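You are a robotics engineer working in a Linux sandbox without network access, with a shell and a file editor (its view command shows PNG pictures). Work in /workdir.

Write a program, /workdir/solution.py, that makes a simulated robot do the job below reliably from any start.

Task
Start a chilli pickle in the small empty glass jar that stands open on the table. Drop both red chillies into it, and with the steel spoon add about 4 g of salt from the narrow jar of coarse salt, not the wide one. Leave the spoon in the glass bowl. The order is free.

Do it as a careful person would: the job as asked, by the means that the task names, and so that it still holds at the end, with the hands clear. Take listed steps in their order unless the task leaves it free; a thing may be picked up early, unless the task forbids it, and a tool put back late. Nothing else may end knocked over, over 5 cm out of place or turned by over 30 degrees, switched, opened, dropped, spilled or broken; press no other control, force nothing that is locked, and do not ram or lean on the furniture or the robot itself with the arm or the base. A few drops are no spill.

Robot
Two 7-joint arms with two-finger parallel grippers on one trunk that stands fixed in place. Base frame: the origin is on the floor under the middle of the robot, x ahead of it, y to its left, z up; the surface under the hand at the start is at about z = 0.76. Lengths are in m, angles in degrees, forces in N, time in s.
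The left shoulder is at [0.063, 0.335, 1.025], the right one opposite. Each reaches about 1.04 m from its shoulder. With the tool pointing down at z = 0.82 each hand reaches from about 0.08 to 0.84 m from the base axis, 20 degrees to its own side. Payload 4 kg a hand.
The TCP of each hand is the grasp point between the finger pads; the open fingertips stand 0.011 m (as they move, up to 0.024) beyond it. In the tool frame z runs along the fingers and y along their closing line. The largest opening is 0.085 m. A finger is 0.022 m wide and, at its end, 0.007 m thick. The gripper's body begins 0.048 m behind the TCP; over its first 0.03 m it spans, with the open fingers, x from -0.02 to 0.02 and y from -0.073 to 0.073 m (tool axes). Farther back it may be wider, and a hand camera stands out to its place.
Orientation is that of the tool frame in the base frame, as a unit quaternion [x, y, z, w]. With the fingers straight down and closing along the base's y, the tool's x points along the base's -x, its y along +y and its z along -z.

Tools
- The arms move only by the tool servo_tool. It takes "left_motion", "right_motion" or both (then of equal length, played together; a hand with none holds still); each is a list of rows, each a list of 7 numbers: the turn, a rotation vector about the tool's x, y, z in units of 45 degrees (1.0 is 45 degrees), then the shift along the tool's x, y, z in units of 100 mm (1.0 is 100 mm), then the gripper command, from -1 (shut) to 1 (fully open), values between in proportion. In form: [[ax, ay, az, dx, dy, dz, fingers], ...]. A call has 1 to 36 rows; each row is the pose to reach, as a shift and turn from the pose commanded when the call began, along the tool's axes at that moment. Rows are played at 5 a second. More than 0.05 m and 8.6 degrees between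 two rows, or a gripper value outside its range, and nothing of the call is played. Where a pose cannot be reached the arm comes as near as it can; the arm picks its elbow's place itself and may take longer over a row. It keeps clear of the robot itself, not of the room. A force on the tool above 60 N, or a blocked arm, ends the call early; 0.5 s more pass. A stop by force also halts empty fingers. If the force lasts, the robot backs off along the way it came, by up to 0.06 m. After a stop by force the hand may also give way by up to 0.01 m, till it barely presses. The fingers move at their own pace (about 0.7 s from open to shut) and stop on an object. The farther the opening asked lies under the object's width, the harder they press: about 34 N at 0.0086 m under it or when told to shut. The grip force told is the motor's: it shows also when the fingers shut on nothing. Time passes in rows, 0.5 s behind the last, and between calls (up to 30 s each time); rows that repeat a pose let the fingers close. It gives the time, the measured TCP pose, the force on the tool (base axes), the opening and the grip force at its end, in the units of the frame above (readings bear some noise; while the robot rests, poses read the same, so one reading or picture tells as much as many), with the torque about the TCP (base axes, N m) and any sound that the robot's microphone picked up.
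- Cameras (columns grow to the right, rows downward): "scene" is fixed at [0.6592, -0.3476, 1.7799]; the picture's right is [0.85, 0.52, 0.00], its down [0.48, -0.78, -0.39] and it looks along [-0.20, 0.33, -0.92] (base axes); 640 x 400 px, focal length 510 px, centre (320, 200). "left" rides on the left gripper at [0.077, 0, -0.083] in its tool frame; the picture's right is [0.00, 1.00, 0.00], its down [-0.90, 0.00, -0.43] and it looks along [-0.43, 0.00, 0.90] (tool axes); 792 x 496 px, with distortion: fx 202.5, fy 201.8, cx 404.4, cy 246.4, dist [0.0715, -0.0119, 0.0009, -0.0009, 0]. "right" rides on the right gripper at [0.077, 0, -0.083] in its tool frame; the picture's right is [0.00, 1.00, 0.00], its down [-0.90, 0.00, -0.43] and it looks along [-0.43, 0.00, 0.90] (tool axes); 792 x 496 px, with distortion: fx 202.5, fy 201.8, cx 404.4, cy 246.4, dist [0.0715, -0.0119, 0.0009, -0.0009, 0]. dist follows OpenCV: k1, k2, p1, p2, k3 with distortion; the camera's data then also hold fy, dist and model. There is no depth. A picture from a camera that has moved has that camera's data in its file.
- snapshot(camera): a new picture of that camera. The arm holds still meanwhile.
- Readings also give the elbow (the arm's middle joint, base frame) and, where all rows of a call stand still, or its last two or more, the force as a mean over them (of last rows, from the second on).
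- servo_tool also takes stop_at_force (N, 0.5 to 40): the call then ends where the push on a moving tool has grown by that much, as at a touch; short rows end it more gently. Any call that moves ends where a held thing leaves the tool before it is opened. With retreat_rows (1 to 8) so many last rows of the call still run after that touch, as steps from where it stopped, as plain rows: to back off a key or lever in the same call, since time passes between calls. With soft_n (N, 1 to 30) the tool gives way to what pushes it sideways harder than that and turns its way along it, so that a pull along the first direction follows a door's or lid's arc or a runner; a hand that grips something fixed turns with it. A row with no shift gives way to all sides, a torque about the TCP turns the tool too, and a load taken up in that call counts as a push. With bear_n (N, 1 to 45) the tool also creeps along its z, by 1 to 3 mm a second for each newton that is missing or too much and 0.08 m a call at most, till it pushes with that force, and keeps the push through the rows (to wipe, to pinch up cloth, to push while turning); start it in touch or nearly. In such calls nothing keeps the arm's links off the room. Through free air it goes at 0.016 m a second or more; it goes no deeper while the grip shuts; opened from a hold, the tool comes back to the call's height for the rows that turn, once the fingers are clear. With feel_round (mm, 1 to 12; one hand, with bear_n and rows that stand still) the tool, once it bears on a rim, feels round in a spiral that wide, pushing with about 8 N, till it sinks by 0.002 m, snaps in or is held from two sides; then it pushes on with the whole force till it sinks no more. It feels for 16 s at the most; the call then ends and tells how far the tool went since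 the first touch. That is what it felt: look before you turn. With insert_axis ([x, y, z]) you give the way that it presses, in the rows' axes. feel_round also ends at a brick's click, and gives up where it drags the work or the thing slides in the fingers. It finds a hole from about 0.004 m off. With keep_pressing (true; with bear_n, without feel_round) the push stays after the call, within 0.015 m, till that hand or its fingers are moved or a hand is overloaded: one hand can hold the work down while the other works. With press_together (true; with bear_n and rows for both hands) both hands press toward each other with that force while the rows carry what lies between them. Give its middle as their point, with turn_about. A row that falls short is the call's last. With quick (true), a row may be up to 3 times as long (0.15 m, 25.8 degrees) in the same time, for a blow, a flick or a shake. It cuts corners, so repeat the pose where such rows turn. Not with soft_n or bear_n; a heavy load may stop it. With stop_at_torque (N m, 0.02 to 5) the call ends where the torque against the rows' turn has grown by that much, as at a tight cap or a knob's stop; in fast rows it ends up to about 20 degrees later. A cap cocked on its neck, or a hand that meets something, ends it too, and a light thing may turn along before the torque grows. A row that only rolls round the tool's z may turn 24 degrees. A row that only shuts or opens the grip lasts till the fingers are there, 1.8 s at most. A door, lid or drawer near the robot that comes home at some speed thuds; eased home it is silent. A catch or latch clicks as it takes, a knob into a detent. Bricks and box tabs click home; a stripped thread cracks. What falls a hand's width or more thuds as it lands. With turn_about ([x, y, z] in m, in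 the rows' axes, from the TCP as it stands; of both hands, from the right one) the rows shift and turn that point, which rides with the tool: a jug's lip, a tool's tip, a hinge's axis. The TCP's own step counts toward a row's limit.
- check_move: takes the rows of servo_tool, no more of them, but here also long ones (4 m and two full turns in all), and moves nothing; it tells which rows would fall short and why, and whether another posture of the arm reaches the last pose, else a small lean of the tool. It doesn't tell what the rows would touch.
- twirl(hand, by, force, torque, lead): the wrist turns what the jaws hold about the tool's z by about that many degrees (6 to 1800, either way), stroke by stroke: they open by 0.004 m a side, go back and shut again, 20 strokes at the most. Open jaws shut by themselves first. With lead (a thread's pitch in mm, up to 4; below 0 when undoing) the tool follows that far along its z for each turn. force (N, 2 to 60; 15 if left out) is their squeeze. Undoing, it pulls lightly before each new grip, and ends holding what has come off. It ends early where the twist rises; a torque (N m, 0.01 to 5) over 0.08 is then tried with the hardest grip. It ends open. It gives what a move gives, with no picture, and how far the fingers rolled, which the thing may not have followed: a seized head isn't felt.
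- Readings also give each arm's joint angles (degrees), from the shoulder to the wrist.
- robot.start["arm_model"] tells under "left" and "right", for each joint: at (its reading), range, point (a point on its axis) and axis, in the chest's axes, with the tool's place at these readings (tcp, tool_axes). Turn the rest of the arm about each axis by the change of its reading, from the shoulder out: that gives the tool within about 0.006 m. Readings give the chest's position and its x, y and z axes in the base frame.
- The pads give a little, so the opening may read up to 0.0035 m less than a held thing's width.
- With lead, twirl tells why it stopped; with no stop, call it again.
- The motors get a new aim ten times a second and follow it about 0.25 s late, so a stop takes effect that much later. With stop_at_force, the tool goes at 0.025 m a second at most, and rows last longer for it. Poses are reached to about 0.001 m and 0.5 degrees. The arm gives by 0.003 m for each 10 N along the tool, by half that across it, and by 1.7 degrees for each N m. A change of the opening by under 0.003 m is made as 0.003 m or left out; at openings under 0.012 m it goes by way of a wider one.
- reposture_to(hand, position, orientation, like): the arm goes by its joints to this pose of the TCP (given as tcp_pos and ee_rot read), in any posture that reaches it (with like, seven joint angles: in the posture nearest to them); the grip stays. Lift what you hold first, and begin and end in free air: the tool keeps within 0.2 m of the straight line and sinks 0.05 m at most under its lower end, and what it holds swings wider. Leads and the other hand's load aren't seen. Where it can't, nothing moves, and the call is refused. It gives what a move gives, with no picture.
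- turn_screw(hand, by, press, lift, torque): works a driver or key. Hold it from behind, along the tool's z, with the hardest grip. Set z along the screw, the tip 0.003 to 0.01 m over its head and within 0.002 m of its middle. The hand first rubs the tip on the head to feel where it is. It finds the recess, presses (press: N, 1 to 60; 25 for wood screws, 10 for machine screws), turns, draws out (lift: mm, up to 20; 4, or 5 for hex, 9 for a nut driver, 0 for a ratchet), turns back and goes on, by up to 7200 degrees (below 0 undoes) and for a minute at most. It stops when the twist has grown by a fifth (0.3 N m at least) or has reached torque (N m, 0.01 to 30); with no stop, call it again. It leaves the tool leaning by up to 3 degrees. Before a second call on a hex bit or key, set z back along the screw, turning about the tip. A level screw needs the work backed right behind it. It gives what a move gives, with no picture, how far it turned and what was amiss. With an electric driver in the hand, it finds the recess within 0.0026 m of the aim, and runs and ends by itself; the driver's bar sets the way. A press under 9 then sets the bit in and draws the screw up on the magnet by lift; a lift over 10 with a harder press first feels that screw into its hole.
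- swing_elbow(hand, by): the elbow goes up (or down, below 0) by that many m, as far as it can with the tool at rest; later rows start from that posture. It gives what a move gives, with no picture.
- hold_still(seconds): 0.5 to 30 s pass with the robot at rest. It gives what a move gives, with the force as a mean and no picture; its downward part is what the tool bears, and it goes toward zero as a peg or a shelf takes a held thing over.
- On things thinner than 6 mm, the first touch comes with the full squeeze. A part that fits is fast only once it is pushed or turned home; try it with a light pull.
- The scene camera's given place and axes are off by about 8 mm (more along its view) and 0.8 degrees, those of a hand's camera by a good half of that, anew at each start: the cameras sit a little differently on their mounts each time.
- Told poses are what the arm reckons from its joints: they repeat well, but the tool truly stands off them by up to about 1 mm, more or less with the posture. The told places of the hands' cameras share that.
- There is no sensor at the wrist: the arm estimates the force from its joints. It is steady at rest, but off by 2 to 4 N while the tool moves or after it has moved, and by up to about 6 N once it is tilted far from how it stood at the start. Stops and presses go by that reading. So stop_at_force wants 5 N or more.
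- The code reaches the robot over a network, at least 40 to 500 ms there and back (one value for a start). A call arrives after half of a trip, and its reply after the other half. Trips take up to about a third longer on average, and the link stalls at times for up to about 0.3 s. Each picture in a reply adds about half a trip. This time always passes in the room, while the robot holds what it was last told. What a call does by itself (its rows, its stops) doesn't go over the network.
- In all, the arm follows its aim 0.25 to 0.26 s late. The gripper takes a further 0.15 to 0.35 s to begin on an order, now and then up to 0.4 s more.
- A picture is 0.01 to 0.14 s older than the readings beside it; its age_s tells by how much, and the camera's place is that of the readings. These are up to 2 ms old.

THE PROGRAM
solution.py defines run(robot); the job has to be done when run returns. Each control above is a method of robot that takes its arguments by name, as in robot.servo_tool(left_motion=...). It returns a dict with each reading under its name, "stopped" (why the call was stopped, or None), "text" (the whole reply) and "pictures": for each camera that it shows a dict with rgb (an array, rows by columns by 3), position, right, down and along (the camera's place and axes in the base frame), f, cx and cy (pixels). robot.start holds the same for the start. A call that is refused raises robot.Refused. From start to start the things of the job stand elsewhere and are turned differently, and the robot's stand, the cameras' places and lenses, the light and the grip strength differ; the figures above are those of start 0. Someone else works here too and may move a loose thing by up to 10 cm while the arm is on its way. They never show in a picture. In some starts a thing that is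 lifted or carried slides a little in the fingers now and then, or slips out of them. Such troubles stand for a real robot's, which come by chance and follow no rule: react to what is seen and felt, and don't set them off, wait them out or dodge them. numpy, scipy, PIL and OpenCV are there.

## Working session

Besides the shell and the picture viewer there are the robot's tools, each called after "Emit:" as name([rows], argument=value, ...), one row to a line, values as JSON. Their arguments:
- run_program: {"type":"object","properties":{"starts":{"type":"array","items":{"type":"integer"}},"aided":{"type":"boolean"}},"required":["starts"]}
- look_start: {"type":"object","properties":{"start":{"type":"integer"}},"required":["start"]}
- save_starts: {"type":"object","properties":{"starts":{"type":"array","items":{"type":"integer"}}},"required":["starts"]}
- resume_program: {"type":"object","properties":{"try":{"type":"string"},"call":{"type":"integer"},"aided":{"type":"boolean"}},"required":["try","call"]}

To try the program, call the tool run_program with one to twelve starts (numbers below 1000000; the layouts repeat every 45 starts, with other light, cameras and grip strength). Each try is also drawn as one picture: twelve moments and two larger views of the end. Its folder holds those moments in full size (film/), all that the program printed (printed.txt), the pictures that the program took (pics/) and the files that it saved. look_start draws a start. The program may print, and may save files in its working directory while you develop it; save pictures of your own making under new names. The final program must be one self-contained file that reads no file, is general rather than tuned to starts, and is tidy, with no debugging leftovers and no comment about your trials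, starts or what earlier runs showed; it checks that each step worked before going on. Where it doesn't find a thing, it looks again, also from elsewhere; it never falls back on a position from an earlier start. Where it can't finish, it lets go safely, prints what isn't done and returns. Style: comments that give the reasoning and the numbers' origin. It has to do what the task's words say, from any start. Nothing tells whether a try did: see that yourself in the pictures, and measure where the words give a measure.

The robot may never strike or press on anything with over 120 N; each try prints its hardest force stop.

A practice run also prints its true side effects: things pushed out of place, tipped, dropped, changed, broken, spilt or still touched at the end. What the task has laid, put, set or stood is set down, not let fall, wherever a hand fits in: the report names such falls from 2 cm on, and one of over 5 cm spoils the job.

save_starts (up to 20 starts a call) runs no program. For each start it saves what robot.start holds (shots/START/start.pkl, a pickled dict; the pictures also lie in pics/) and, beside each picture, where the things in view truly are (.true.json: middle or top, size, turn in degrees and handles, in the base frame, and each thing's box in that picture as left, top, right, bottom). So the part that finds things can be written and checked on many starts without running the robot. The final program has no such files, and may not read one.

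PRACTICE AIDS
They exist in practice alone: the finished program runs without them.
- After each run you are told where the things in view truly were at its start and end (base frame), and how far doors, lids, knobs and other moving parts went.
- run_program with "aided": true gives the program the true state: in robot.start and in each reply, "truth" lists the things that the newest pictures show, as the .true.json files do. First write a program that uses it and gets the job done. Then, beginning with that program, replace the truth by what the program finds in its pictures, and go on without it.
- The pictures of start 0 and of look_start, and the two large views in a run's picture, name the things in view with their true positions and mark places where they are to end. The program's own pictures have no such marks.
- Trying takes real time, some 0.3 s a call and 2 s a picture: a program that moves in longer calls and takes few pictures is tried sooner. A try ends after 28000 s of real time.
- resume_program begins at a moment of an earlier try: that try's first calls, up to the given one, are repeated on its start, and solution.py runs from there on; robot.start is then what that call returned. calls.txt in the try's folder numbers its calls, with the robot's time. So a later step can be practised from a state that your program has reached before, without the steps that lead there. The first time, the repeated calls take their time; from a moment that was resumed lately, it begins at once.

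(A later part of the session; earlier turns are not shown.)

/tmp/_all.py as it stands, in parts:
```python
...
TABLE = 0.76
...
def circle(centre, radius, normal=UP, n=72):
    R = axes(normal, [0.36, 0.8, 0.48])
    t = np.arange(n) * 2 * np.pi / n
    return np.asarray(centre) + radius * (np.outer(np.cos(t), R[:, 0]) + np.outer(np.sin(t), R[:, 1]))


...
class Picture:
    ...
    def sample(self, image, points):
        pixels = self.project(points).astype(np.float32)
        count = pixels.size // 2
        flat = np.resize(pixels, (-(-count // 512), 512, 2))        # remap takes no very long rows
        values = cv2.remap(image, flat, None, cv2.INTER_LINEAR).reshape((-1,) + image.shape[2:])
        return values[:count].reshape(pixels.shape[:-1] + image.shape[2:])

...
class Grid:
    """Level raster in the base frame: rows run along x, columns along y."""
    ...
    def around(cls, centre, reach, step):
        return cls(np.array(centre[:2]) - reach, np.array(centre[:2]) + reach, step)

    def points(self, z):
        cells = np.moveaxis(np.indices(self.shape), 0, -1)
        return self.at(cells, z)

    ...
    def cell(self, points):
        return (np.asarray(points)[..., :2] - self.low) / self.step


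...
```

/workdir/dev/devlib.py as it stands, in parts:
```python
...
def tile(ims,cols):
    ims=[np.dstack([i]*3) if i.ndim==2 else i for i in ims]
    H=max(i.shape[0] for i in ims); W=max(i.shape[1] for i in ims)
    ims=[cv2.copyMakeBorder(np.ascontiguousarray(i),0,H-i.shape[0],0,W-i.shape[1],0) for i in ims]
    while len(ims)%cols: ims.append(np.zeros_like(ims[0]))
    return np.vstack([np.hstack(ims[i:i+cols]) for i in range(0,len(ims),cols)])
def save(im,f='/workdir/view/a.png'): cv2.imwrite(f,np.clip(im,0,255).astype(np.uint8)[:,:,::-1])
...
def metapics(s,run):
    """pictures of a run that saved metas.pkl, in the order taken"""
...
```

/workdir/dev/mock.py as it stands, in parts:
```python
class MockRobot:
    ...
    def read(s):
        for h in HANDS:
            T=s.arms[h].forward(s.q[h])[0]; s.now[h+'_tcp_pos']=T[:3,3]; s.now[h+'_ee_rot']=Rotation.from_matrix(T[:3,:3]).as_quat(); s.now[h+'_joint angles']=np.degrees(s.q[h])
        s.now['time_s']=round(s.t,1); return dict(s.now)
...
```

```bash
cd /workdir; sed -n 260,500p src/70_salt.py
```

```text
            return self.holding("left", shifted(self.home, self.slide + height * UP))

        if self.station:
            self.move_jar(UPRIGHT)
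            self.station = None
            self.go_best("left", [(0, [over(0.15)])], steady=True)
        sure = self.see_held_jar()
        self.go("left", over(0.09), step=0.025)
        if sure:
            self.go("left", over(0.025), step=0.025)
            self.see_held_jar()
            self.go("left", over(0.006), step=0.008)
        self.move("left", over(-0.002), step=0.002 if sure else 0.004, stop_at_force=8)
        DEBUG('   set down', sure, self.now['stopped'], (self.tool('left') @ self.in_hand['left'])[:3, 3] - self.home[:3, 3], self.now['left_contact_force'])
        if np.linalg.norm(self.slide) > 0.005:
            grazing = shifted(self.tool("left"), 0.0015 * UP)
            self.move("left", grazing, shifted(grazing, -self.slide), shifted(self.tool("left"), -self.slide), step=0.012)
        place = carry(self.tool("left"), self.in_hand["left"][:3, 3])
        self.release("left", 0.085)
        self.note("salt jar", place)
        here = self.aim["left"]
        self.go("left", back(here, 0.055), shifted(back(here, 0.095), 0.065 * UP), step=0.02)
        self.still_there("salt jar", "left")

    # -- scooping

    def station_at(self, x, y, more):
        """Poses of the jar at a place for scooping: upright, tilted but drawn back, and in two steps
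        pushed over the spoon. It tilts toward the right hand."""
        middle = np.array([x, y, 1.01])
        forward = azimuth_of(middle - self.arms["left"].shoulder) + more
        upright = pose(middle + 0.06 * UP, axes(UP, heading(forward)))
        tilted = swung(upright, middle, heading(forward), JAR_TILT)
        tilted = swung(tilted, middle, tilted[:3, 2], -JAR_ROLL)
        away = 0.13 * heading(forward + 90)
        return shifted(upright, away), shifted(tilted, away), back(tilted, 0.027), tilted

    def in_jar(self, jar, *keys):
        return [self.holding("right", spoon_in_jar(jar, *key)) for key in keys]

    def scoop_keys(self, jar, depth):
        """The tip slides along the low wall, 4 mm over the glass, and rises out of the heap."""
        return self.in_jar(jar, (0.045, 0.016, 15), (0.058, 0.0295, 15), (depth, 0.0295, 15),
                           (depth - 0.002, 0.012, 0), (0.068, -0.004, -10), SHOW)

    def shed_keys(self, jar, roll):
        return self.in_jar(jar, (0.068, 0, -5), (0.068, 0, -5, -roll), (0.068, 0, -5), SHOW)

    def work_keys(self, jar):
        return self.in_jar(jar, SHOW) + self.scoop_keys(jar, 0.08) + self.shed_keys(jar, 60)

    def go_to_station(self):
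        """The place where both arms move most freely, and that leaves the pickle jar clear."""
        stations = [self.station_at(*at) for at in itertools.product((0.54, 0.62, 0.70), (0.08, 0.16, 0.24), (-15, 0, 15))]
        target = self.places["empty jar"]
        costs = np.array([50.0 * max(0, 0.2 - np.linalg.norm((jars[1][:3, 3] - target)[:2])) for jars in stations])
        for hand, options in (("left", [[self.holding("left", jar) for jar in jars] for jars in stations]),
                              ("right", [self.work_keys(jars[-1]) for jars in stations])):
            paths = [route([self.aim[hand]] + keys, 0.04, 12) for keys in options]
            postures = self.arms[hand].follow(np.tile(self.joints(hand), (len(paths), 1)), paths)
            costs += self.costs(hand, *postures, self.opening(hand), HANDS)
        DEBUG('   stations', np.sort(costs)[:6].round(1), stations[np.argmin(costs)][-1][:3, 3].round(2), round(azimuth_of(stations[np.argmin(costs)][0][:3, 0])))
        if costs.min() >= 100:
            raise GiveUp("the two hands have no place to work together")
        self.station = stations[np.argmin(costs)]
        self.go("left", *[self.holding("left", jar) for jar in self.station[:2]], swing=6)

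    def bring_spoon(self):
        """The spoon waits where the jar's mouth will come. The jar stops just short of it, where the left
        camera sees the spoon's point. Returns whether the spoon still lies well in the hand."""
        keys = self.work_keys(self.station[-1])
        if not self.can("right", keys):
            self.go_best("right", [(0, [REST["right"] @ BY_THE_FACES] + keys)])
        self.go("right", keys[0])
        self.raise_elbow("right")
        self.move_jar(JUST_SHORT)
        if not self.see_held_spoon(self.picture("left")):
            return False
        self.go("right", *self.in_jar(self.station[-1], SHOW))
        self.move_jar(OVER_SPOON)
        return True

    def weigh_by_eye(self, heaped):
        picture = self.picture("left")
        self.see_held_spoon(picture)
        grams = salt_on_spoon(picture, self.tool("right") @ self.in_hand["right"], heaped)
        DEBUG('   LOAD', heaped, round(grams, 2), self.now['time_s'])
        return grams

    def fill_spoon(self, least, most):
        """Scoops deeper while there is too little, and tips some back while there is too much. A spoon
        rolled by 42 degrees keeps about 3 g, at 54 next to nothing."""
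        jar, aim = self.station[-1], (least + most) / 2 if most < 2 else 0.85 * most
        load, roll = self.weigh_by_eye(False), 0
        for remaining in range(10)[::-1]:
            if load < least and remaining > 1:
                depth = float(np.clip(self.heap + (aim - load / 2) / GRAMS_PER_DEPTH, 0.061, 0.081))
                keys = self.scoop_keys(jar, depth)
                way = route([self.aim["right"]] + keys[:2], 0.012, 6) + route(keys[1:5], 0.006, 5) + line(*keys[4:], 0.012)
                if not self.play("right", way):
                    self.feel("right", False)
                    self.go("right", *keys[3:], step=0.006, swing=5)
                before, load, roll = load, self.weigh_by_eye(True), 0
                self.heap = depth - (load - before / 2) / GRAMS_PER_DEPTH + 0.001 * (load < before + 0.1)
                DEBUG('   scooped', round(depth, 4), 'heap', round(self.heap, 4))
            elif load > most:
                roll = max(roll + 3, np.interp(aim, (0.4, 1.5, 3.0, 4.0), (51, 47, 42, 38))) if remaining else 70
                self.go("right", *self.shed_keys(jar, roll), step=0.017, swing=7.5)
                load = self.weigh_by_eye(False)
                DEBUG('   shed', roll)
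            else:
                break
        self.on_spoon = load

    # -- into the pickle jar

    def dump_options(self, rim):
        """The spoon first tips its point up, so that the salt rolls back to its middle. Then it goes down into
        the jar as it tips forward, its point 7 mm from the far wall and its handle 4 mm over the near rim: the
        grains slide off 30 to 60 mm deep. From the rim's height they would hit the floor hard enough to jolt
        the jar along. Rows: the tip's place ahead of, left of and over the mouth's middle; dip; roll."""
        found = []
        toward = azimuth_of(rim - self.arms["right"].shoulder)
        for more, steep, lifted in itertools.product(range(-15, 76, 15), (52, 44, 36), (-16, -6, 5)):
            half, full = (0.003 - 0.0605 * np.tan(np.radians(dip)) for dip in (15 + steep / 2, steep))
            rows = ((0.06, 0.03, 0.125 - 0.003 * lifted, lifted, 0), (0.06, 0.03, 0.11, 5, 0), (0.022, 0, 0.013, 7, 0),
                    (0.024, 0, -0.005, 15, 0), (0.025, 0, -0.018, 23, 0), (0.029, 0, -0.032, 30, 0),
                    (0.030, 0, half, 15 + steep / 2, 0), (0.030, 0, full, steep, 0),
                    (0.025, 0, full + 0.015, steep, -35), (0.023, 0, full + 0.018, steep, -70), (0.018, 0, 0.03, steep, -70))
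            level = axes(UP, heading(toward + more))
            keys = [spoon_at(rim + level @ place, toward + more, dip, roll) for *place, dip, roll in rows]
            found.append((abs(more - 40) / 25 + (52 - steep) / 3 + (lifted + 16) / 3, [self.holding("right", key) for key in keys]))
        return found

    def empty_spoon(self):
        index, _ = self.come_to("right", "empty jar", self.dump_options, closer=1, skip=("empty jar",),
                                steady=True, step=0.025, swing=5)
        _, _, over, *inside, out = self.dump_options(self.places["empty jar"])[index][1]
        self.go("right", *line(self.aim["right"], over, 0.02), *route([over] + inside, 0.022, 8.2), *line(inside[-1], out, 0.02), swing=8.3)
        load, self.on_spoon = self.on_spoon, 0.0
        self.salt, self.spooned = self.salt + load, self.spooned + load
        self.count_salt()
        DEBUG('   SALT load %.2f spooned %.2f total %.2f' % (load, self.spooned, self.salt), self.now['time_s'])

    def top_views(self, rim):
        """Poses from which the right camera sees the jar's whole floor through its mouth, past the fingers."""
        toward = azimuth_of(rim - self.arms["right"].shoulder)
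        mount = inverse(self.pictures[1].tool) @ self.pictures[1].place()
        found = []
        for more, (dip, roll), side, z in itertools.product(range(-30, 61, 15), ((33, 62), (42, 70)), (-1, 1), (1.0, 1.04, 1.09)):
            R = axes(heading(toward + more, dip), UP) @ turn([0, 0, 1], side * roll)
            eye = np.array([*rim[:2], z]) - 0.012 * heading(toward + more)
            found.append((abs(more - 20) / 30 + (z - 1) * 60, [pose(eye - R @ mount[:3, 3], R)]))
        return found

    def look_into_jar(self, views):
        """A picture of the pickle jar's floor and the jar's place, or () where the camera cannot be brought
        over it. From more than 22 mm off its axis the neck hides part of the floor."""
        for _ in range(3):
            try:
                self.go_best("right", views(self.places["empty jar"]), steady=True)
            except GiveUp:
                break
            TAG('count')
            picture = self.view("right")
            place, score = find_vessel([picture], "empty jar", self.places["empty jar"], 0.04)
            DEBUG('   top view', place.round(4), round(score, 2), TRUTH('empty jar'))
            if score < 0.35:
                self.find_again("empty jar", "right")
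                continue
            self.note("empty jar", place)
            if np.linalg.norm((picture.eye - place)[:2]) < 0.022:
                return picture, place
        return ()

    def count_salt(self):
        """Corrects the estimate by a count in the jar, seen just as its bare floor was. The count is twice as
        exact as the guess on the spoon, but less so where the jar has shifted to other cloth. It is never let
        stray far from that guess, so that one which misses grains cannot go on asking for more."""
        if not self.bare:
            return
        bare, stood = self.bare
        seen = self.look_into_jar(lambda rim: [(0, [shifted(bare.tool, rim - stood)])])
        if seen:
            counted, trust = salt_in_jar(seen[0], bare, seen[1]), np.interp(np.linalg.norm(seen[1] - stood), (0.005, 0.05), (0.85, 0))
            DEBUG('   counted %.2f trust %.2f' % (counted, trust))
            self.salt = float(np.clip(self.salt + trust * (counted - self.salt), 0.7 * self.spooned, 1.5 * self.spooned))

    def add_salt(self):
        """Salt can't be taken out again, and the amount on the spoon is known less well than that in the
        jar. So the first spoonful is a little short, and smaller ones make up for what is counted."""
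        self.place("empty jar"), self.place("salt jar")
        for _ in range(40):
            self.part_hands()
            missing = SALT_WANTED - self.salt
            if missing < 0.4:
                return
            if not self.held["right"]:
                self.return_salt_jar()
                self.take_spoon()
                if not self.show_spoon():
                    self.lay_spoon_down()
            elif self.on_spoon:
                self.empty_spoon()
            elif not self.held["left"]:
                self.rest("right")
                self.take_salt_jar()
            elif not self.jar_sits_well():
                self.return_salt_jar()
            elif not self.station:
                self.go_to_station()
            elif self.bare is None:
                self.bare = self.look_into_jar(self.top_views)
            elif self.bring_spoon():
                self.fill_spoon(0.65 * missing if missing > 2.5 else max(missing - 0.35, 0.15), 0.9 * missing + 0.25)
            else:
                self.return_salt_jar()
                self.lay_spoon_down()
        raise GiveUp("only about %.1f g are in the jar" % self.salt)

    def return_salt_jar(self):
        if self.held["left"] == "salt jar":
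            self.part_hands()
            self.rest("right")
            self.put_salt_jar_back()
            self.rise("left")

    def return_spoon(self):
        if self.held["right"] == "spoon":
            self.lay_spoon_down()
        if self.spoon is None:
            self.look_for_spoon()
```

```bash
cd /workdir; cat src/80_chillies.py; cat dev/devlib.py; cat /tmp/sv5.py /tmp/tr.py
```

```text
# ---------------------------------------------------------------- the chillies

POD_BALLS = [(x, 0, 0, 0.008) for x in (-0.05, -0.035, -0.02, 0.02, 0.035, 0.05)]     # the stalk may be at either end
FINGERTIP = 0.024           # beyond the TCP, with the fingers nearly shut


def pinch(pod, side, pitch, lean):
    """The fingertips either side of a lying pod, their lowest corner 0.5 mm over the table. The tool
    stands upright with its x along the pod, or is pitched along it and leant across it to reach further."""
    R = axes(-UP, side * pod[:3, 0]) @ turn([0, 1, 0], pitch) @ turn([1, 0, 0], lean)
    height = TABLE + 0.0005 - FINGERTIP * R[2, 2] + 0.011 * abs(R[2, 0]) + 0.012 * abs(R[2, 1])
    across = -0.008 * min(1, pitch / 20)
    along = (pod[2, 3] - height - across * R[2, 0]) / R[2, 2]
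    return pose(pod[:3, 3] - R @ [across, 0, along], R)


def pinch_keys(grip):
    """From 0.11 m back the whole pod shows beyond the fingers."""
    return [back(grip, 0.11), back(grip, 0.022), grip, shifted(back(grip, 0.06), 0.07 * UP)]


class Job(Salter):
    def __init__(self, robot):
        super().__init__(robot)
        self.pods = []              # last known poses of the red chillies on the table
        self.pods_in = 0
        self.red = 0.0              # area of red that has shown in the jar

    def look_around(self):
        self.survey()
        self.pods = find_chillies(self.pictures, Grid.around(*WORKTOP, 0.002))[:2]
        if "glass bowl" in self.places:
            self.see_spoon(self.pictures)

    def chillies_outside(self, pictures, grid):
        """A pod that is in the jar shows through the glass, so the jar is blanked out."""
        x, y, _ = self.place("empty jar")
        for picture in pictures:
            picture.cover = picture.cover + [(x, y, z, 0.046) for z in (0.78, 0.81, 0.84)]
        return find_chillies(pictures, grid)

    def search_chillies(self):
        for hand in HANDS:
            self.rise(hand)
        pictures = []
        for views in (NEAR_VIEWS, VIEWS, MORE_VIEWS):
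            pictures += self.look_from(views)
            self.pods = self.chillies_outside(pictures, Grid.around(*WORKTOP, 0.002))[:2 - self.pods_in]
            if self.pods:
                return
        raise GiveUp("no further red chilli is to be seen")

    def drop_options(self, hand, rim, in_hand):
        """The hand lies nearly level, so that the pod hangs into the mouth. Its lower end, up to 58 mm from
        the fingers, leans back toward the hand and stays 9 mm inside the glass; the fingers keep 7 mm over it.
        Right over the jar the hand hides it, so it comes by a place beside it."""
        pitch = abs(dip_of(UP * in_hand[2, 0] + heading(0) * abs(in_hand[0, 0])))
        toward, side = azimuth_of(rim - self.arms[hand].shoulder), 1 if hand == "left" else -1
        found = []
        for more, dip in itertools.product(range(-75, 76, 15), (-5, 5, 15, 25, 33)):
            if 5 <= dip + pitch <= 46:
                ahead = max(0, 0.058 * np.sin(np.radians(dip + pitch)) - 0.022)
                height = max(0.006, 0.019 + in_hand[0, 3] - (0.0315 + ahead) * np.tan(np.radians(dip)))
                R = axes(heading(toward + more, dip), UP)
                drop = pose(rim + ahead * heading(toward + more) + height * UP - R @ in_hand[:3, 3], R)
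                over = shifted(drop, 0.062 * UP)
                beside = shifted(over, 0.012 * UP - 0.05 * heading(toward + more) + side * 0.065 * heading(toward + more + 90))
                found.append((abs(more) / 30 + abs(dip + pitch - 25) / 5, [beside, over, drop, shifted(back(drop, 0.04), 0.08 * UP)]))
        return found

    def drop_cost(self, hand, in_hand):
        drops = self.rank(hand, self.drop_options(hand, self.place("empty jar"), in_hand), 0.01, HANDS + ("empty jar",))
        return drops[0][0] if drops else 1000

    def plan_pinch(self, pod):
        """The best hand for that pod and its ways of pinching it as (penalty, way), or None."""
        self.room.open_up(pod[:3, 3], 0.14)
        plans = []
        for hand in (h for h in HANDS if not self.held[h]):
            ways = list(itertools.product((1, -1), (0, 15, 28, 40), (0, -15, 15)))
            options = [(way[1] / 2 + abs(way[2]), pinch_keys(pinch(pod, *way))) for way in ways]
            ranked = self.rank(hand, options, 0.036, HANDS)
            if ranked:
                best, far = ways[ranked[0][1]], np.linalg.norm(pod[:3, 3] - self.arms[hand].shoulder)
                plans.append((ranked[0][0] + 20 * far + self.drop_cost(hand, inverse(pinch(pod, *best)) @ pod), hand,
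                              [(penalty, way) for (penalty, _), way in zip(options, ways) if way[1] <= best[1]]))
        DEBUG('   pinch plans', [(round(p[0], 1), p[1]) for p in plans])
        return min(plans, key=lambda plan: plan[0])[1:] if plans else None

    def pick_chilli(self, hand, ways):
        """Takes the first of the known pods. Where that turns out to lie elsewhere, it only notes where."""
        pod = self.pods.pop(0)
        self.rise(hand)
        self.rest(OTHER[hand])
        index = self.go_best(hand, [(penalty, pinch_keys(pinch(pod, *way))) for penalty, way in ways], opening=0.036)
        TAG('pod')
        seen = self.chillies_outside([self.view(hand)], Grid.around(pod[:3, 3], 0.17, 0.001))
        seen = [p for p in seen if all(gap(p, known)[0] > 0.025 for known in self.pods)]
        DEBUG('   pod', pod[:3, 3].round(4), [p[:3, 3].round(4) for p in seen], ways[index], TRUTH('chilli'))
        if not seen:
            return
        seen = min(seen, key=lambda p: gap(p, pod)[0])
        if seen[:3, 0] @ pod[:3, 0] < 0:
            seen = seen @ pose(rotation=turn(UP, 180))
        if gap(seen, pod)[0] > 0.02 or gap(seen, pod)[1] > 20:
            return self.pods.insert(0, seen)
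        _, near, grip, up = pinch_keys(pinch(seen, *ways[index][1]))
        self.go(hand, near, step=0.025)
        self.move(hand, grip, step=0.005, stop_at_force=12)
        try:
            self.grasp(hand, "chilli", (0.003, 0.015), inverse(grip) @ seen, POD_BALLS)
            self.go(hand, up, step=0.02)
        except Slipped:
            self.pods.insert(0, seen)       # it lies about where it was; the next look tells where
            raise

    def drop_chilli(self, hand):
        def options(rim):
            return self.drop_options(hand, rim, self.in_hand[hand])

        self.rise(hand)
        index, _ = self.come_to(hand, "empty jar", options, closer=2, skip=("empty jar",))
        *_, drop, away = options(self.places["empty jar"])[index][1]
        self.go(hand, drop)
        self.release(hand, 0.028)
        self.go(hand, away, step=0.02)
        self.fingers(hand, 0.085)
        self.pods_in += self.chilli_went_in(hand)

    def chilli_went_in(self, hand):
        """More red shows in the jar (a pod adds 200 square mm or more), and no pod lies beside it.
        One pod can hide the other, so the hand looks from up to three places."""
        start = self.aim[hand]
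        for aside in (0, 0.05, -0.05):
            spot = start @ pose((0, aside, 0))
            if aside and self.can(hand, [spot]):
                self.go(hand, spot)
            TAG('dropped')
            picture = self.still_there("empty jar", hand)
            if not picture:
                self.find_again("empty jar", hand)
                picture = self.view(hand)
            red = red_in_jar(picture, self.places["empty jar"])
            beside = [pod for pod in self.chillies_outside([picture], Grid.around(self.places["empty jar"], 0.17, 0.001))
                      if all(gap(pod, known)[0] > 0.025 for known in self.pods)]
            DEBUG('   dropped', len(beside), round(red * 1e6), TRUTH('chilli'))
            self.pods += beside[:1]
            if beside or red > self.red + 0.00012:
                break
        self.red = max(self.red, red)
        return not beside and self.red > 0.00012

    def lay_down(self, hand):
        """On free cloth in the middle: a pod, so that the other hand can take it, and anything else
        that could not be put where it belongs."""
        name = self.held[hand]
        self.rise(hand)
        points = self.room.grid.points(TABLE)
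        free = self.room.cloth.copy()
        for x, y, radius, _ in [*self.room.glass.values(), *[(*pod[:2, 3], 0.05, 0) for pod in self.pods]]:
            free &= np.hypot(points[..., 0] - x, points[..., 1] - y) > radius
        room = np.minimum(ndimage.distance_transform_edt(free) * self.room.grid.step, 0.1)
        spot = self.room.grid.at(peak(room - 0.1 * np.hypot(points[..., 0] - 0.5, points[..., 1]))[0], TABLE)
        rests = [spoon_at(spot + 0.08 * heading(azimuth) + 0.006 * UP, azimuth, 17) if name == "spoon" else
                 pose(spot + (POD_RADIUS + 0.001 if name == "chilli" else JAR_HEIGHT) * UP, axes(UP, heading(azimuth)))
                 for azimuth in range(0, 360, 20)]
        options = [(0, [shifted(grip, 0.13 * UP), shifted(grip, 0.02 * UP), grip, shifted(back(grip, 0.07), 0.05 * UP)])
                   for rest in rests for grip in [self.holding(hand, rest)]]
        index = self.go_best(hand, options, steady=name == "salt jar")
        _, near, down, away = options[index][1]
        self.go(hand, near, step=0.025)
        self.move(hand, down, step=0.005, stop_at_force=10)
        self.release(hand, min(self.width[hand] + 0.022, 0.085))
        if name == "chilli":
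            self.pods.insert(0, rests[index])
        self.go(hand, away, step=0.025)

    def add_chillies(self):
        out_of_reach = 0
        for _ in range(20):
            hand = next((h for h in HANDS if self.held[h] == "chilli"), None)
            if self.pods_in == 2:
                return
            if hand and self.drop_cost(hand, self.in_hand[hand]) < 1000:
                self.drop_chilli(hand)
            elif hand:
                self.lay_down(hand)
            elif not self.pods:
                self.search_chillies()
            elif plan := self.plan_pinch(self.pods[0]):
                self.pick_chilli(*plan)
            elif (out_of_reach := out_of_reach + 1) < len(self.pods) + 1:
                self.pods.append(self.pods.pop(0))
            else:
                raise GiveUp("%d out of reach" % len(self.pods))
        raise GiveUp("only %d got into the jar" % self.pods_in)

    def let_go(self):
        """Whatever has gone wrong, nothing stays in the hands and they end clear of the things."""
        self.part_hands()
        if self.held["left"] and self.station:
            self.move_jar(UPRIGHT)
            self.station = None
        for hand in HANDS:
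            if self.held[hand]:
                self.lay_down(hand)
            self.rise(hand)
import glob,json,os,sys,time,pickle
def loadsrc(upto='99'):
    src=''.join(open(f).read() for f in sorted(glob.glob('/workdir/src/*.py')) if os.path.basename(f)[:2]<=upto)
    open('/tmp/_all.py','w').write(src)
    return compile(src,'/tmp/_all.py','exec')
exec(loadsrc()); np.set_printoptions(suppress=True,linewidth=200); DEBUG=print
def new_mounts(): return {n:np.zeros(6) for n in('left','right','scene')}
def loadpic(f,mounts,opening=0.085):
    d=json.load(open(f[:-4]+'.json')); d['rgb']=cv2.imread(f)[:,:,::-1].copy(); n=f[:-4].split('_')[-1]
    p=Picture(d,mounts[n],n,None,opening); p.tool=p.told@inverse(CAM); p.file=f; return p
def draw(im,p,pts,col=(0,255,0),sc=1,off=(0,0)):
    for u,v in (p.project(pts)-off+0.5)*sc-0.5:
        if abs(u)<1e4 and abs(v)<1e4: cv2.circle(im,(int(round(u)),int(round(v))),1,col,-1)
def zoom(p,box,sc): 
    x0,y0,x1,y1=box; return cv2.resize(p.rgb[y0:y1,x0:x1],None,fx=sc,fy=sc,interpolation=cv2.INTER_CUBIC)
def tile(ims,cols):
    ims=[np.dstack([i]*3) if i.ndim==2 else i for i in ims]
    H=max(i.shape[0] for i in ims); W=max(i.shape[1] for i in ims)
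    ims=[cv2.copyMakeBorder(np.ascontiguousarray(i),0,H-i.shape[0],0,W-i.shape[1],0) for i in ims]
    while len(ims)%cols: ims.append(np.zeros_like(ims[0]))
    return np.vstack([np.hstack(ims[i:i+cols]) for i in range(0,len(ims),cols)])
def save(im,f='/workdir/view/a.png'): cv2.imwrite(f,np.clip(im,0,255).astype(np.uint8)[:,:,::-1])
def truth(s):
    th={}
    for c in ['scene','left','right']:
        for t in json.load(open(f'/workdir/shots/{s}/pics/000_{c}.true.json'))['things']:
            th.setdefault((t['name'],tuple(t['centre'])),t)
    return list(th.values())
def tfind(s,name): return [t for t in truth(s) if t['name']==name]
def survey(s,run='009'):
    f=f'/workdir/dev/cache_{run}_{s}.pkl'; m=new_mounts()
    pics=[loadpic(x,m) for x in sorted(glob.glob(f'/workdir/runs/{run}_start{s}/pics/*.png')) if 'scene' not in x][:6]
    if os.path.exists(f):
        for k,v in pickle.load(open(f,'rb')).items(): m[k][:]=v
    else:
        t=time.time(); n=calibrate(pics,m); print('cal',s,n,round(time.time()-t,1)); pickle.dump(m,open(f,'wb'))
    return pics
CAM=pose((0.077,0,-0.083),Rotation.from_matrix(np.column_stack([[0,1,0],[-.9026,0,-.4305],[-.4305,0,.9026]])).as_matrix())
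def runpics(s,run):
    P=survey(s,run); m={p.name:p.mount for p in P}; out={}
    for f in sorted(glob.glob(f'/workdir/runs/{run}_start{s}/pics/*.png')):
        if 'scene' in f: continue
        p=loadpic(f,m); p.tool=p.told@inverse(CAM); out[os.path.basename(f)[:3] if '000' not in os.path.basename(f) else p.name]=p
    return out
def metapics(s,run):
    """pictures of a run that saved metas.pkl, in the order taken"""
    d=f'/workdir/runs/{run}_start{s}'; M=pickle.load(open(d+'/metas.pkl','rb'))
    files=[f for f in sorted(glob.glob(d+'/pics/*.png')) if 'scene' not in f]; out=[]
    for k,m in enumerate(M):
        cand=[f for f in files if f.endswith(m['name']+'.png')]
        f=min(cand,key=lambda f:np.linalg.norm(np.array(json.load(open(f[:-4]+'.json'))['position'])-m['told'][:3,3])>1e-6); files.remove(f)
        p=loadpic(f,{m['name']:(m['mount'] if k>5 else [x for x in M if x['name']==m['name']][-1]['mount']).copy()},m['opening']); p.tool=m['tools'][m['name']]; p.m=m; p.tag=m['tag']; p.k=k; p.s=s; out.append(p)
    return out
exec(open('/workdir/dev/devlib.py').read())
a=sys.argv[1]; r,s=a.split(':'); s=int(s); ks=[int(k) for k in sys.argv[2].split(',')]
P=metapics(s,r)
def tr(p): return next((np.array(t['centre']) for t in p.m['truth'] or [] if t['name']=='empty jar'),None)
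c=(tr(P[ks[0]])+tr(P[ks[-1]]))/2
g=Grid.around(c,0.11,0.0005); pts=g.points(TABLE)
ims=[]
for k in ks:
    p=P[k]
    im=p.sample(p.rgb,pts).astype(np.float32); im=np.clip(im*220/np.percentile(im,98),0,255).astype(np.uint8).copy()
    if tr(p) is not None: cv2.circle(im,tuple(int(v) for v in g.cell(tr(p))[::-1]),80,(0,255,255),1)
    cv2.putText(im,'%s k%d %s t%.1f'%(a,p.k,p.tag,p.m['time']),(5,20),0,0.5,(255,255,0),1); ims.append(im)
save(tile(ims,4))
import pickle,sys,glob,numpy as np
for d in sys.argv[1:]:
    try: M=pickle.load(open('/workdir/runs/'+d+'/metas.pkl','rb'))
    except Exception as e: print(d,e); continue
    last=None; out=[]
    for m in M:
        t=next((t for t in m['truth'] or [] if t['name']=='empty jar'),None)
        if t and (t['centre'],t['yaw'])!=last: last=(t['centre'],t['yaw']); out.append((m['time'],*t['centre'],t['yaw'],t['tilt']))
    print(d,'end',M[-1]['time'],out)
```

```bash
cd /workdir; for s in 4 20; do echo == $s; grep -v "   check\|wider\|cand" runs/024_start$s/log.txt | cut -c1-230 | sed -n '1,140p'; done
```

```text
== 4
      pic 0 left 0.0  ['__init__', '__init__', '__init__']
      pic 1 right 0.0  ['__init__', '__init__', '__init__']
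      pic 2 left 5.6  ['look_from', 'survey', 'look_around']
      pic 3 right 11.5  ['look_from', 'survey', 'look_around']
      pic 4 right 14.2  ['look_from', 'survey', 'look_around']
      pic 5 left 17.3  ['look_from', 'survey', 'look_around']
salt jar [0.9811 0.2632 0.8835] 0.47
glass bowl [0.6384 0.2569 0.8114] 0.5
empty jar [0.6631 0.0845 0.878 ] 0.58
   spoon [6.9057 6.1321 0.0571 0.0001] 0.46
STEP look_around 17.3
      pic 6 left 31.2  ['view', 'still_there', 'come_to']
      pic 7 left 33.0 down ['look_down_on', 'clear_footing', 'insist']
      pic 8 left 35.0 down ['look_down_on', 'clear_footing', 'insist']
      pic 9 left 36.9 down ['look_down_on', 'clear_footing', 'insist']
   grains [[49.0, 42.0], [53.0, -10.0], [76.0, -8.0]] [[0.664, 0.085, 0.819]]
      pic 10 left 40.3  ['view', 'still_there', 'come_to']
      pic 11 left 42.5  ['view', 'still_there', 'come_to']
   grasp left empty jar 0.072 31.8 [-1.9, -0.3, 0.6] 47.0
      pic 12 left 48.3 through ['look_through_jar', 'stand_on_clean_cloth', 'clear_footing']
      pic 13 left 49.8 through ['look_through_jar', 'stand_on_clean_cloth', 'clear_footing']
      pic 14 left 51.5 through ['look_through_jar', 'stand_on_clean_cloth', 'clear_footing']
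   hover 0 [ 1. -0.] seen [[52.0, -9.0]] stitches 0 clean 269 [0. 0.] [[0.651, 0.083, 0.836]]
   set None [-1.0, -1.5, 1.6] 0.0003065807604254456
      pic 15 left 60.2  ['view', 'still_there', 'stays']
      pic 16 left 60.2  ['view', 'still_there', 'stays']
      pic 17 left 66.1  ['view', 'still_there', 'stays']
      pic 18 left 66.1  ['view', 'still_there', 'stays']
      pic 19 left 68.7  ['view', 'still_there', 'come_to']
      pic 20 left 68.7  ['view', 'still_there', 'come_to']
      pic 21 left 71.0 down ['look_down_on', 'settle', 'clear_footing']
      pic 22 left 73.2 down ['look_down_on', 'settle', 'clear_footing']
      pic 23 left 75.0 down ['look_down_on', 'settle', 'clear_footing']
      pic 24 left 78.2  ['view', 'still_there', 'come_to']
      pic 25 left 78.2  ['view', 'still_there', 'come_to']
      pic 26 left 81.1  ['view', 'still_there', 'come_to']
   grasp left empty jar 0.0713 31.7 [-1.9, -0.6, -1.0] 86.0
MISHAP the empty jar slipped out of the left hand 94.3 None [array([0.652, 0.158, 1.016]), array([ 0.68, -0.17,  1.02])]
      pic 27 left 96.0  ['view', 'still_there', 'come_to']
      pic 28 left 97.8  ['view', 'find_again', 'come_to']
      pic 29 left 99.6  ['view', 'find_again', 'come_to']
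   again empty jar [ 0.3956 -0.1295  0.    ] 0.0 [[0.71, 0.086, 0.82]]
      pic 30 left 101.9  ['view', 'find_again', 'come_to']
   again empty jar [0.7199 0.0806 0.    ] 0.45 [[0.721, 0.08, 0.82]]
   SOMEONE moved empty jar [ 0.044 -0.07   0.   ]
      pic 31 left 104.3  ['view', 'still_there', 'come_to']
      pic 32 left 104.3  ['view', 'still_there', 'come_to']
      pic 33 left 104.3  ['view', 'still_there', 'come_to']
      pic 34 left 107.2 down ['look_down_on', 'clear_footing', 'insist']
      pic 35 left 109.1 down ['look_down_on', 'clear_footing', 'insist']
      pic 36 left 110.9 down ['look_down_on', 'clear_footing', 'insist']
   grains [[-3.0, -86.0], [33.0, -72.0]] [[0.69, 0.085, 0.82]]
      pic 37 left 110.9  ['view', 'still_there', 'stays']
      pic 38 left 110.9  ['view', 'still_there', 'stays']
      pic 39 left 110.9  ['view', 'still_there', 'stays']
      pic 40 left 119.3  ['view', 'still_there', 'stays']
      pic 41 left 119.3  ['view', 'still_there', 'stays']
      pic 42 left 119.3  ['view', 'still_there', 'stays']
      pic 43 left 122.3  ['view', 'still_there', 'come_to']
      pic 44 left 122.3  ['view', 'still_there', 'come_to']
      pic 45 left 124.6 down ['look_down_on', 'settle', 'clear_footing']
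      pic 46 left 126.6 down ['look_down_on', 'settle', 'clear_footing']
      pic 47 left 128.5 down ['look_down_on', 'settle', 'clear_footing']
      pic 48 left 131.7  ['view', 'still_there', 'come_to']
      pic 49 left 133.9  ['view', 'still_there', 'come_to']
      pic 50 left 133.9  ['view', 'still_there', 'come_to']
   grasp left empty jar 0.0713 31.4 [-2.6, 0.9, 0.2] 139.7
      pic 51 left 141.0 through ['look_through_jar', 'stand_on_clean_cloth', 'settle']
      pic 52 left 142.6 through ['look_through_jar', 'stand_on_clean_cloth', 'settle']
      pic 53 left 144.1 through ['look_through_jar', 'stand_on_clean_cloth', 'settle']
   hover 0 [11. 44.] seen [[-14.0, 14.0]] stitches 0 clean 0 [-15.  15.] [[0.696, 0.062, 0.836]]
      pic 54 left 146.2 through ['look_through_jar', 'stand_on_clean_cloth', 'settle']
      pic 55 left 147.8 through ['look_through_jar', 'stand_on_clean_cloth', 'settle']
      pic 56 left 149.3 through ['look_through_jar', 'stand_on_clean_cloth', 'settle']
   hover 0 [-15.  15.] seen [[-36.0, 51.0], [-13.0, 16.0]] stitches 0 clean 0 [ 3. 24.] [[0.67, 0.032, 0.836]]
      pic 57 left 151.4 through ['look_through_jar', 'stand_on_clean_cloth', 'settle']
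      pic 58 left 152.9 through ['look_through_jar', 'stand_on_clean_cloth', 'settle']
      pic 59 left 154.7 through ['look_through_jar', 'stand_on_clean_cloth', 'settle']
   hover 0 [ 3. 24.] seen [[-36.0, 51.0], [-13.0, 15.0]] stitches 0 clean 0 [ 3. 24.] [[0.687, 0.041, 0.836]]
   set None [-1.5, 0.5, 1.0] 0.0006065807604255236
      pic 60 left 159.4 through ['look_through_jar', 'stand_on_clean_cloth', 'settle']
      pic 61 left 161.0 through ['look_through_jar', 'stand_on_clean_cloth', 'settle']
      pic 62 left 162.6 through ['look_through_jar', 'stand_on_clean_cloth', 'settle']
   hover 1 [ 3. 24.] seen [[-28.0, 53.0], [-15.0, -9.0], [23.0, 73.0]] stitches 0 clean 15 [15. 27.] [[0.687, 0.041, 0.836]]
      pic 63 left 164.5 through ['look_through_jar', 'stand_on_clean_cloth', 'settle']
      pic 64 left 166.0 through ['look_through_jar', 'stand_on_clean_cloth', 'settle']
      pic 65 left 167.8 through ['look_through_jar', 'stand_on_clean_cloth', 'settle']
   hover 1 [15. 27.] seen [[-29.0, 53.0], [25.0, 72.0]] stitches 0 clean 15 [15. 27.] [[0.7, 0.045, 0.836]]
   set None [-0.6, -0.8, -1.6] 0.00040658076042543456
      pic 66 left 175.9  ['view', 'still_there', 'stays']
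      pic 67 left 181.3  ['view', 'still_there', 'stays']
      pic 68 left 181.3  ['view', 'still_there', 'stays']
      pic 69 left 184.0  ['view', 'still_there', 'come_to']
      pic 70 left 185.8 down ['look_down_on', 'settle', 'clear_footing']
      pic 71 left 187.7 down ['look_down_on', 'settle', 'clear_footing']
      pic 72 left 190.2 down ['look_down_on', 'settle', 'clear_footing']
      pic 73 left 194.5  ['view', 'still_there', 'come_to']
      pic 74 left 196.7  ['view', 'still_there', 'come_to']
   grasp left empty jar 0.0715 31.9 [-1.4, 1.2, 1.5] 201.6
      pic 75 left 203.1 through ['look_through_jar', 'stand_on_clean_cloth', 'settle']
      pic 76 left 204.7 through ['look_through_jar', 'stand_on_clean_cloth', 'settle']
      pic 77 left 206.4 through ['look_through_jar', 'stand_on_clean_cloth', 'settle']
   hover 0 [17. 17.] seen [[-5.0, 35.0], [17.0, -20.0], [25.0, 72.0]] stitches 0 clean 0 [-15.  15.] [[0.706, 0.034, 0.836]]
      pic 78 left 208.2 through ['look_through_jar', 'stand_on_clean_cloth', 'settle']
      pic 79 left 209.8 through ['look_through_jar', 'stand_on_clean_cloth', 'settle']
      pic 80 left 211.5 through ['look_through_jar', 'stand_on_clean_cloth', 'settle']
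   hover 0 [-15.  15.] seen [[-18.0, -10.0], [-4.0, 35.0], [14.0, -23.0], [15.0, -22.0]] stitches 0 clean 0 [12. 27.] [[0.673, 0.033, 0.836]]
      pic 81 left 213.7 through ['look_through_jar', 'stand_on_clean_cloth', 'settle']
      pic 82 left 215.4 through ['look_through_jar', 'stand_on_clean_cloth', 'settle']
      pic 83 left 217.2 through ['look_through_jar', 'stand_on_clean_cloth', 'settle']
   hover 0 [12. 27.] seen [[-5.0, 35.0]] stitches 0 clean 0 [12. 27.] [[0.7, 0.044, 0.835]]
   set None [-0.2, -2.1, 0.9] 0.0017065807604255134
      pic 84 left 222.9 through ['look_through_jar', 'stand_on_clean_cloth', 'settle']
      pic 85 left 224.7 through ['look_through_jar', 'stand_on_clean_cloth', 'settle']
      pic 86 left 227.0 through ['look_through_jar', 'stand_on_clean_cloth', 'settle']
   hover 1 [12. 27.] seen [[25.0, 72.0]] stitches 0 clean 28 [12. 27.] [[0.7, 0.044, 0.836]]
   set None [-1.9, -0.7, -1.4] 0.0015065807604254244
      pic 87 left 235.5  ['view', 'still_there', 'stays']
      pic 88 left 235.5  ['view', 'still_there', 'stays']
      pic 89 left 241.4  ['view', 'still_there', 'stays']
      pic 90 left 241.4  ['view', 'still_there', 'stays']
      pic 91 left 244.9  ['view', 'still_there', 'come_to']
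      pic 92 left 246.8 down ['look_down_on', 'settle', 'clear_footing']
      pic 93 left 248.8 down ['look_down_on', 'settle', 'clear_footing']
      pic 94 left 250.6 down ['look_down_on', 'settle', 'clear_footing']
      pic 95 left 254.6  ['view', 'still_there', 'come_to']
      pic 96 left 254.6  ['view', 'still_there', 'come_to']
      pic 97 left 257.4  ['view', 'still_there', 'come_to']
   grasp left empty jar 0.0704 32.1 [-2.2, 2.9, 1.9] 261.8
      pic 98 left 263.9 through ['look_through_jar', 'stand_on_clean_cloth', 'settle']
      pic 99 left 265.4 through ['look_through_jar', 'stand_on_clean_cloth', 'settle']
      pic 100 left 267.0 through ['look_through_jar', 'stand_on_clean_cloth', 'settle']
   hover 0 [12. 71.] seen [[17.0, 106.0]] stitches 0 clean 0 [12. 27.] [[0.706, 0.084, 0.836]]
      pic 101 left 269.1 through ['look_through_jar', 'stand_on_clean_cloth', 'settle']
      pic 102 left 270.6 through ['look_through_jar', 'stand_on_clean_cloth', 'settle']
      pic 103 left 272.4 through ['look_through_jar', 'stand_on_clean_cloth', 'settle']
   hover 0 [12. 27.] seen [[16.0, -21.0]] stitches 0 clean 0 [12. 27.] [[0.706, 0.041, 0.836]]
   set None [-1.7, 1.3, 1.6] 0.0016065807604255244
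      pic 104 left 277.3 through ['look_through_jar', 'stand_on_clean_cloth', 'settle']
      pic 105 left 279.0 through ['look_through_jar', 'stand_on_clean_cloth', 'settle']
== 20
      pic 0 left 0.0  ['__init__', '__init__', '__init__']
      pic 1 right 0.0  ['__init__', '__init__', '__init__']
      pic 2 left 5.5  ['look_from', 'survey', 'look_around']
      pic 3 right 11.1  ['look_from', 'survey', 'look_around']
      pic 4 right 13.1  ['look_from', 'survey', 'look_around']
      pic 5 left 15.7  ['look_from', 'survey', 'look_around']
salt jar [0.9698 0.1261 0.8835] 0.42
glass bowl [0.6881 0.207  0.8114] 0.52
empty jar [0.8317 0.0186 0.878 ] 0.46
   spoon [5.7522 6.7042 0.057  0.0004] 0.4
STEP look_around 15.7
      pic 6 left 28.7  ['view', 'still_there', 'come_to']
      pic 7 left 29.9 down ['look_down_on', 'clear_footing', 'insist']
      pic 8 left 32.0 down ['look_down_on', 'clear_footing', 'insist']
      pic 9 left 33.1 down ['look_down_on', 'clear_footing', 'insist']
   grains [[-65.0, -24.0], [-63.0, 7.0], [-36.0, -1.0], [20.0, -6.0], [23.0, 53.0], [44.0, -4.0], [46.0, -55.0]] [[0.832, 0.019, 0.819]]
      pic 10 left 35.7  ['view', 'still_there', 'come_to']
      pic 11 left 38.0  ['view', 'still_there', 'come_to']
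   grasp left empty jar 0.0704 36.1 [1.1, 0.6, 0.7] 41.9
      pic 12 left 43.0 through ['look_through_jar', 'stand_on_clean_cloth', 'clear_footing']
      pic 13 left 43.8 through ['look_through_jar', 'stand_on_clean_cloth', 'clear_footing']
      pic 14 left 44.9 through ['look_through_jar', 'stand_on_clean_cloth', 'clear_footing']
   hover 0 [0. 0.] seen [[-43.0, 9.0], [-1.0, -0.0], [21.0, 49.0], [44.0, -5.0]] stitches 0 clean 0 [ -3. -15.] [[0.818, 0.016, 0.836]]
      pic 15 left 46.1 through ['look_through_jar', 'stand_on_clean_cloth', 'clear_footing']
      pic 16 left 47.0 through ['look_through_jar', 'stand_on_clean_cloth', 'clear_footing']
      pic 17 left 48.0 through ['look_through_jar', 'stand_on_clean_cloth', 'clear_footing']
   hover 0 [ -3. -15.] seen [[-43.0, 10.0], [-0.0, 0.0], [5.0, -15.0], [37.0, 13.0], [43.0, -5.0]] stitches 0 clean 0 [ -3. -15.] [[0.815, 0.002, 0.836]]
   set None [0.9, 0.9, 1.8] 0.0002065807604254566
      pic 18 left 51.8 through ['look_through_jar', 'stand_on_clean_cloth', 'clear_footing']
      pic 19 left 52.8 through ['look_through_jar', 'stand_on_clean_cloth', 'clear_footing']
      pic 20 left 53.8 through ['look_through_jar', 'stand_on_clean_cloth', 'clear_footing']
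   hover 1 [ -3. -15.] seen [[-44.0, 10.0], [-33.0, 7.0], [-16.0, -14.0], [37.0, 13.0], [43.0, -5.0]] stitches 0 clean 0 [ -3. -15.] [[0.814, 0.001, 0.836]]
   set None [0.6, -0.4, 0.3] 0.0005065807604255346
      pic 21 left 57.3 through ['look_through_jar', 'stand_on_clean_cloth', 'clear_footing']
      pic 22 left 58.2 through ['look_through_jar', 'stand_on_clean_cloth', 'clear_footing']
      pic 23 left 59.3 through ['look_through_jar', 'stand_on_clean_cloth', 'clear_footing']
   hover 2 [ -3. -15.] seen [[-43.0, 11.0], [37.0, 13.0], [43.0, -5.0]] stitches 0 clean 33 [ -3. -15.] [[0.814, 0.002, 0.836]]
   set None [0.4, -0.5, 0.4] 0.0001065807604254676
      pic 24 left 65.9  ['view', 'still_there', 'stays']
      pic 25 left 70.6  ['view', 'still_there', 'stays']
      pic 26 left 70.6  ['view', 'still_there', 'stays']
      pic 27 left 72.5  ['view', 'still_there', 'come_to']
      pic 28 left 72.5  ['view', 'still_there', 'come_to']
      pic 29 left 73.8 down ['look_down_on', 'settle', 'clear_footing']
      pic 30 left 75.9 down ['look_down_on', 'settle', 'clear_footing']
      pic 31 left 77.7 down ['look_down_on', 'settle', 'clear_footing']
      pic 32 left 80.2  ['view', 'still_there', 'come_to']
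      pic 33 left 80.2  ['view', 'still_there', 'come_to']
      pic 34 left 81.9  ['view', 'still_there', 'come_to']
      pic 35 left 81.9  ['view', 'still_there', 'come_to']
   grasp left empty jar 0.0676 34.5 [1.8, 0.5, 2.2] 85.6
MISHAP the empty jar slipped out of the left hand 92.0 None [array([0.793, 0.05 , 1.015]), array([ 0.68, -0.17,  1.02])]
      pic 36 left 94.1  ['view', 'still_there', 'come_to']
      pic 37 left 94.1  ['view', 'still_there', 'come_to']
      pic 38 left 96.1 down ['look_down_on', 'clear_footing', 'insist']
      pic 39 left 97.4 down ['look_down_on', 'clear_footing', 'insist']
      pic 40 left 98.7 down ['look_down_on', 'clear_footing', 'insist']
   grains [[-39.0, -20.0], [-36.0, 34.0], [-33.0, -50.0], [51.0, -21.0], [53.0, 29.0], [75.0, -10.0], [79.0, -31.0]] [[0.798, 0.048, 0.82]]
      pic 41 left 102.1  ['view', 'still_there', 'come_to']
      pic 42 left 102.1  ['view', 'still_there', 'come_to']
      pic 43 left 102.1  ['view', 'still_there', 'come_to']
      pic 44 left 104.0  ['view', 'still_there', 'come_to']
      pic 45 left 104.0  ['view', 'still_there', 'come_to']
   LATE left 0.0063 0.6 106.2
   LATE left 0.0076 0.7 109.4
   grasp left empty jar 0.0068 37.0 [0.4, -0.3, -0.2] 110.5
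MISHAP the left hand did not get hold of the empty jar 113.7 None [array([0.757, 0.054, 0.932]), array([ 0.68, -0.17,  1.02])]
      pic 46 left 115.8  ['view', 'still_there', 'come_to']
      pic 47 left 115.8  ['view', 'still_there', 'come_to']
      pic 48 left 117.1 down ['look_down_on', 'clear_footing', 'insist']
      pic 49 left 119.1 down ['look_down_on', 'clear_footing', 'insist']
      pic 50 left 120.2 down ['look_down_on', 'clear_footing', 'insist']
   grains [[-30.0, 72.0], [-17.0, -63.0], [-16.0, -87.0], [-12.0, 60.0], [83.0, 27.0], [87.0, 7.0]] [[0.783, 0.012, 0.82]]
      pic 51 left 120.2  ['view', 'still_there', 'stays']
      pic 52 left 120.2  ['view', 'still_there', 'stays']
      pic 53 left 126.5  ['view', 'still_there', 'stays']
      pic 54 left 126.5  ['view', 'still_there', 'stays']
      pic 55 left 128.7  ['view', 'still_there', 'come_to']
      pic 56 left 128.7  ['view', 'still_there', 'come_to']
      pic 57 left 130.8 down ['look_down_on', 'settle', 'clear_footing']
      pic 58 left 132.1 down ['look_down_on', 'settle', 'clear_footing']
      pic 59 left 133.4 down ['look_down_on', 'settle', 'clear_footing']
      pic 60 left 136.2  ['view', 'still_there', 'come_to']
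      pic 61 left 136.2  ['view', 'still_there', 'come_to']
      pic 62 left 137.8  ['view', 'still_there', 'come_to']
      pic 63 left 137.8  ['view', 'still_there', 'come_to']
   grasp left empty jar 0.0701 36.9 [0.2, -1.2, 0.7] 142.0
      pic 64 left 143.0 through ['look_through_jar', 'stand_on_clean_cloth', 'settle']
      pic 65 left 144.0 through ['look_through_jar', 'stand_on_clean_cloth', 'settle']
      pic 66 left 145.6 through ['look_through_jar', 'stand_on_clean_cloth', 'settle']
   hover 0 [-55. -11.] seen [[-69.0, -34.0]] stitches 0 clean 65 [-24.  -3.] [[0.759, 0.008, 0.836]]
      pic 67 left 147.2 through ['look_through_jar', 'stand_on_clean_cloth', 'settle']
      pic 68 left 148.3 through ['look_through_jar', 'stand_on_clean_cloth', 'settle']
      pic 69 left 149.3 through ['look_through_jar', 'stand_on_clean_cloth', 'settle']
   hover 0 [-24.  -3.] seen [[-51.0, 46.0]] stitches 0 clean 57 [-24.  -3.] [[0.79, 0.016, 0.836]]
   set None [-0.6, 1.3, -0.1] 0.0015065807604254244
      pic 70 left 155.8  ['view', 'still_there', 'stays']
      pic 71 left 155.8  ['view', 'still_there', 'stays']
      pic 72 left 160.7  ['view', 'still_there', 'stays']
STEP clear_footing 160.7
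   elbow right [0.098 0.212 0.077] [-40.  33. -14. 112. -79.  70. 141.] (np.float64(0.0007211102550927493), np.float64(0.23063959644855556)) 166.5
      pic 73 left 170.0  ['run', '<module>', '_run_code']
   later [[0.804, 0.017, 0.819]] [0.832 0.019 0.878]
      pic 74 left 173.7  ['run', '<module>', '_run_code']
   later [[0.804, 0.017, 0.819]] [0.832 0.019 0.878]
```

```bash
cd /workdir; cat > /tmp/sv6.py <<'E'
exec(open('/workdir/dev/devlib.py').read())
a=sys.argv[1]; r,s=a.split(':'); s=int(s); ks=[int(k) for k in sys.argv[2].split(',')]
P=metapics(s,r)
def tr(p): return next((np.array(t['centre']) for t in p.m['truth'] or [] if t['name']=='empty jar'),None)
c=tr(P[ks[0]])
g=Grid.around(c,0.07,0.0003); pts=g.points(TABLE)
ims=[]
for k in ks:
    p=P[k]
    im=p.sample(p.rgb,pts).astype(np.float32); im=np.clip(im*230/np.percentile(im,98),0,255).astype(np.uint8).copy()
    if tr(p) is not None: cv2.circle(im,tuple(int(v) for v in g.cell(tr(p))[::-1]),133,(0,255,255),1)
    cv2.putText(im,'%s k%d %s t%.1f'%(a,p.k,p.tag,p.m['time']),(5,20),0,0.5,(255,255,0),1); ims.append(im)
save(tile(ims,3))
E
python3 /tmp/sv6.py 024:4 12,13,14,9,8,7
```

```text
(no output)
```

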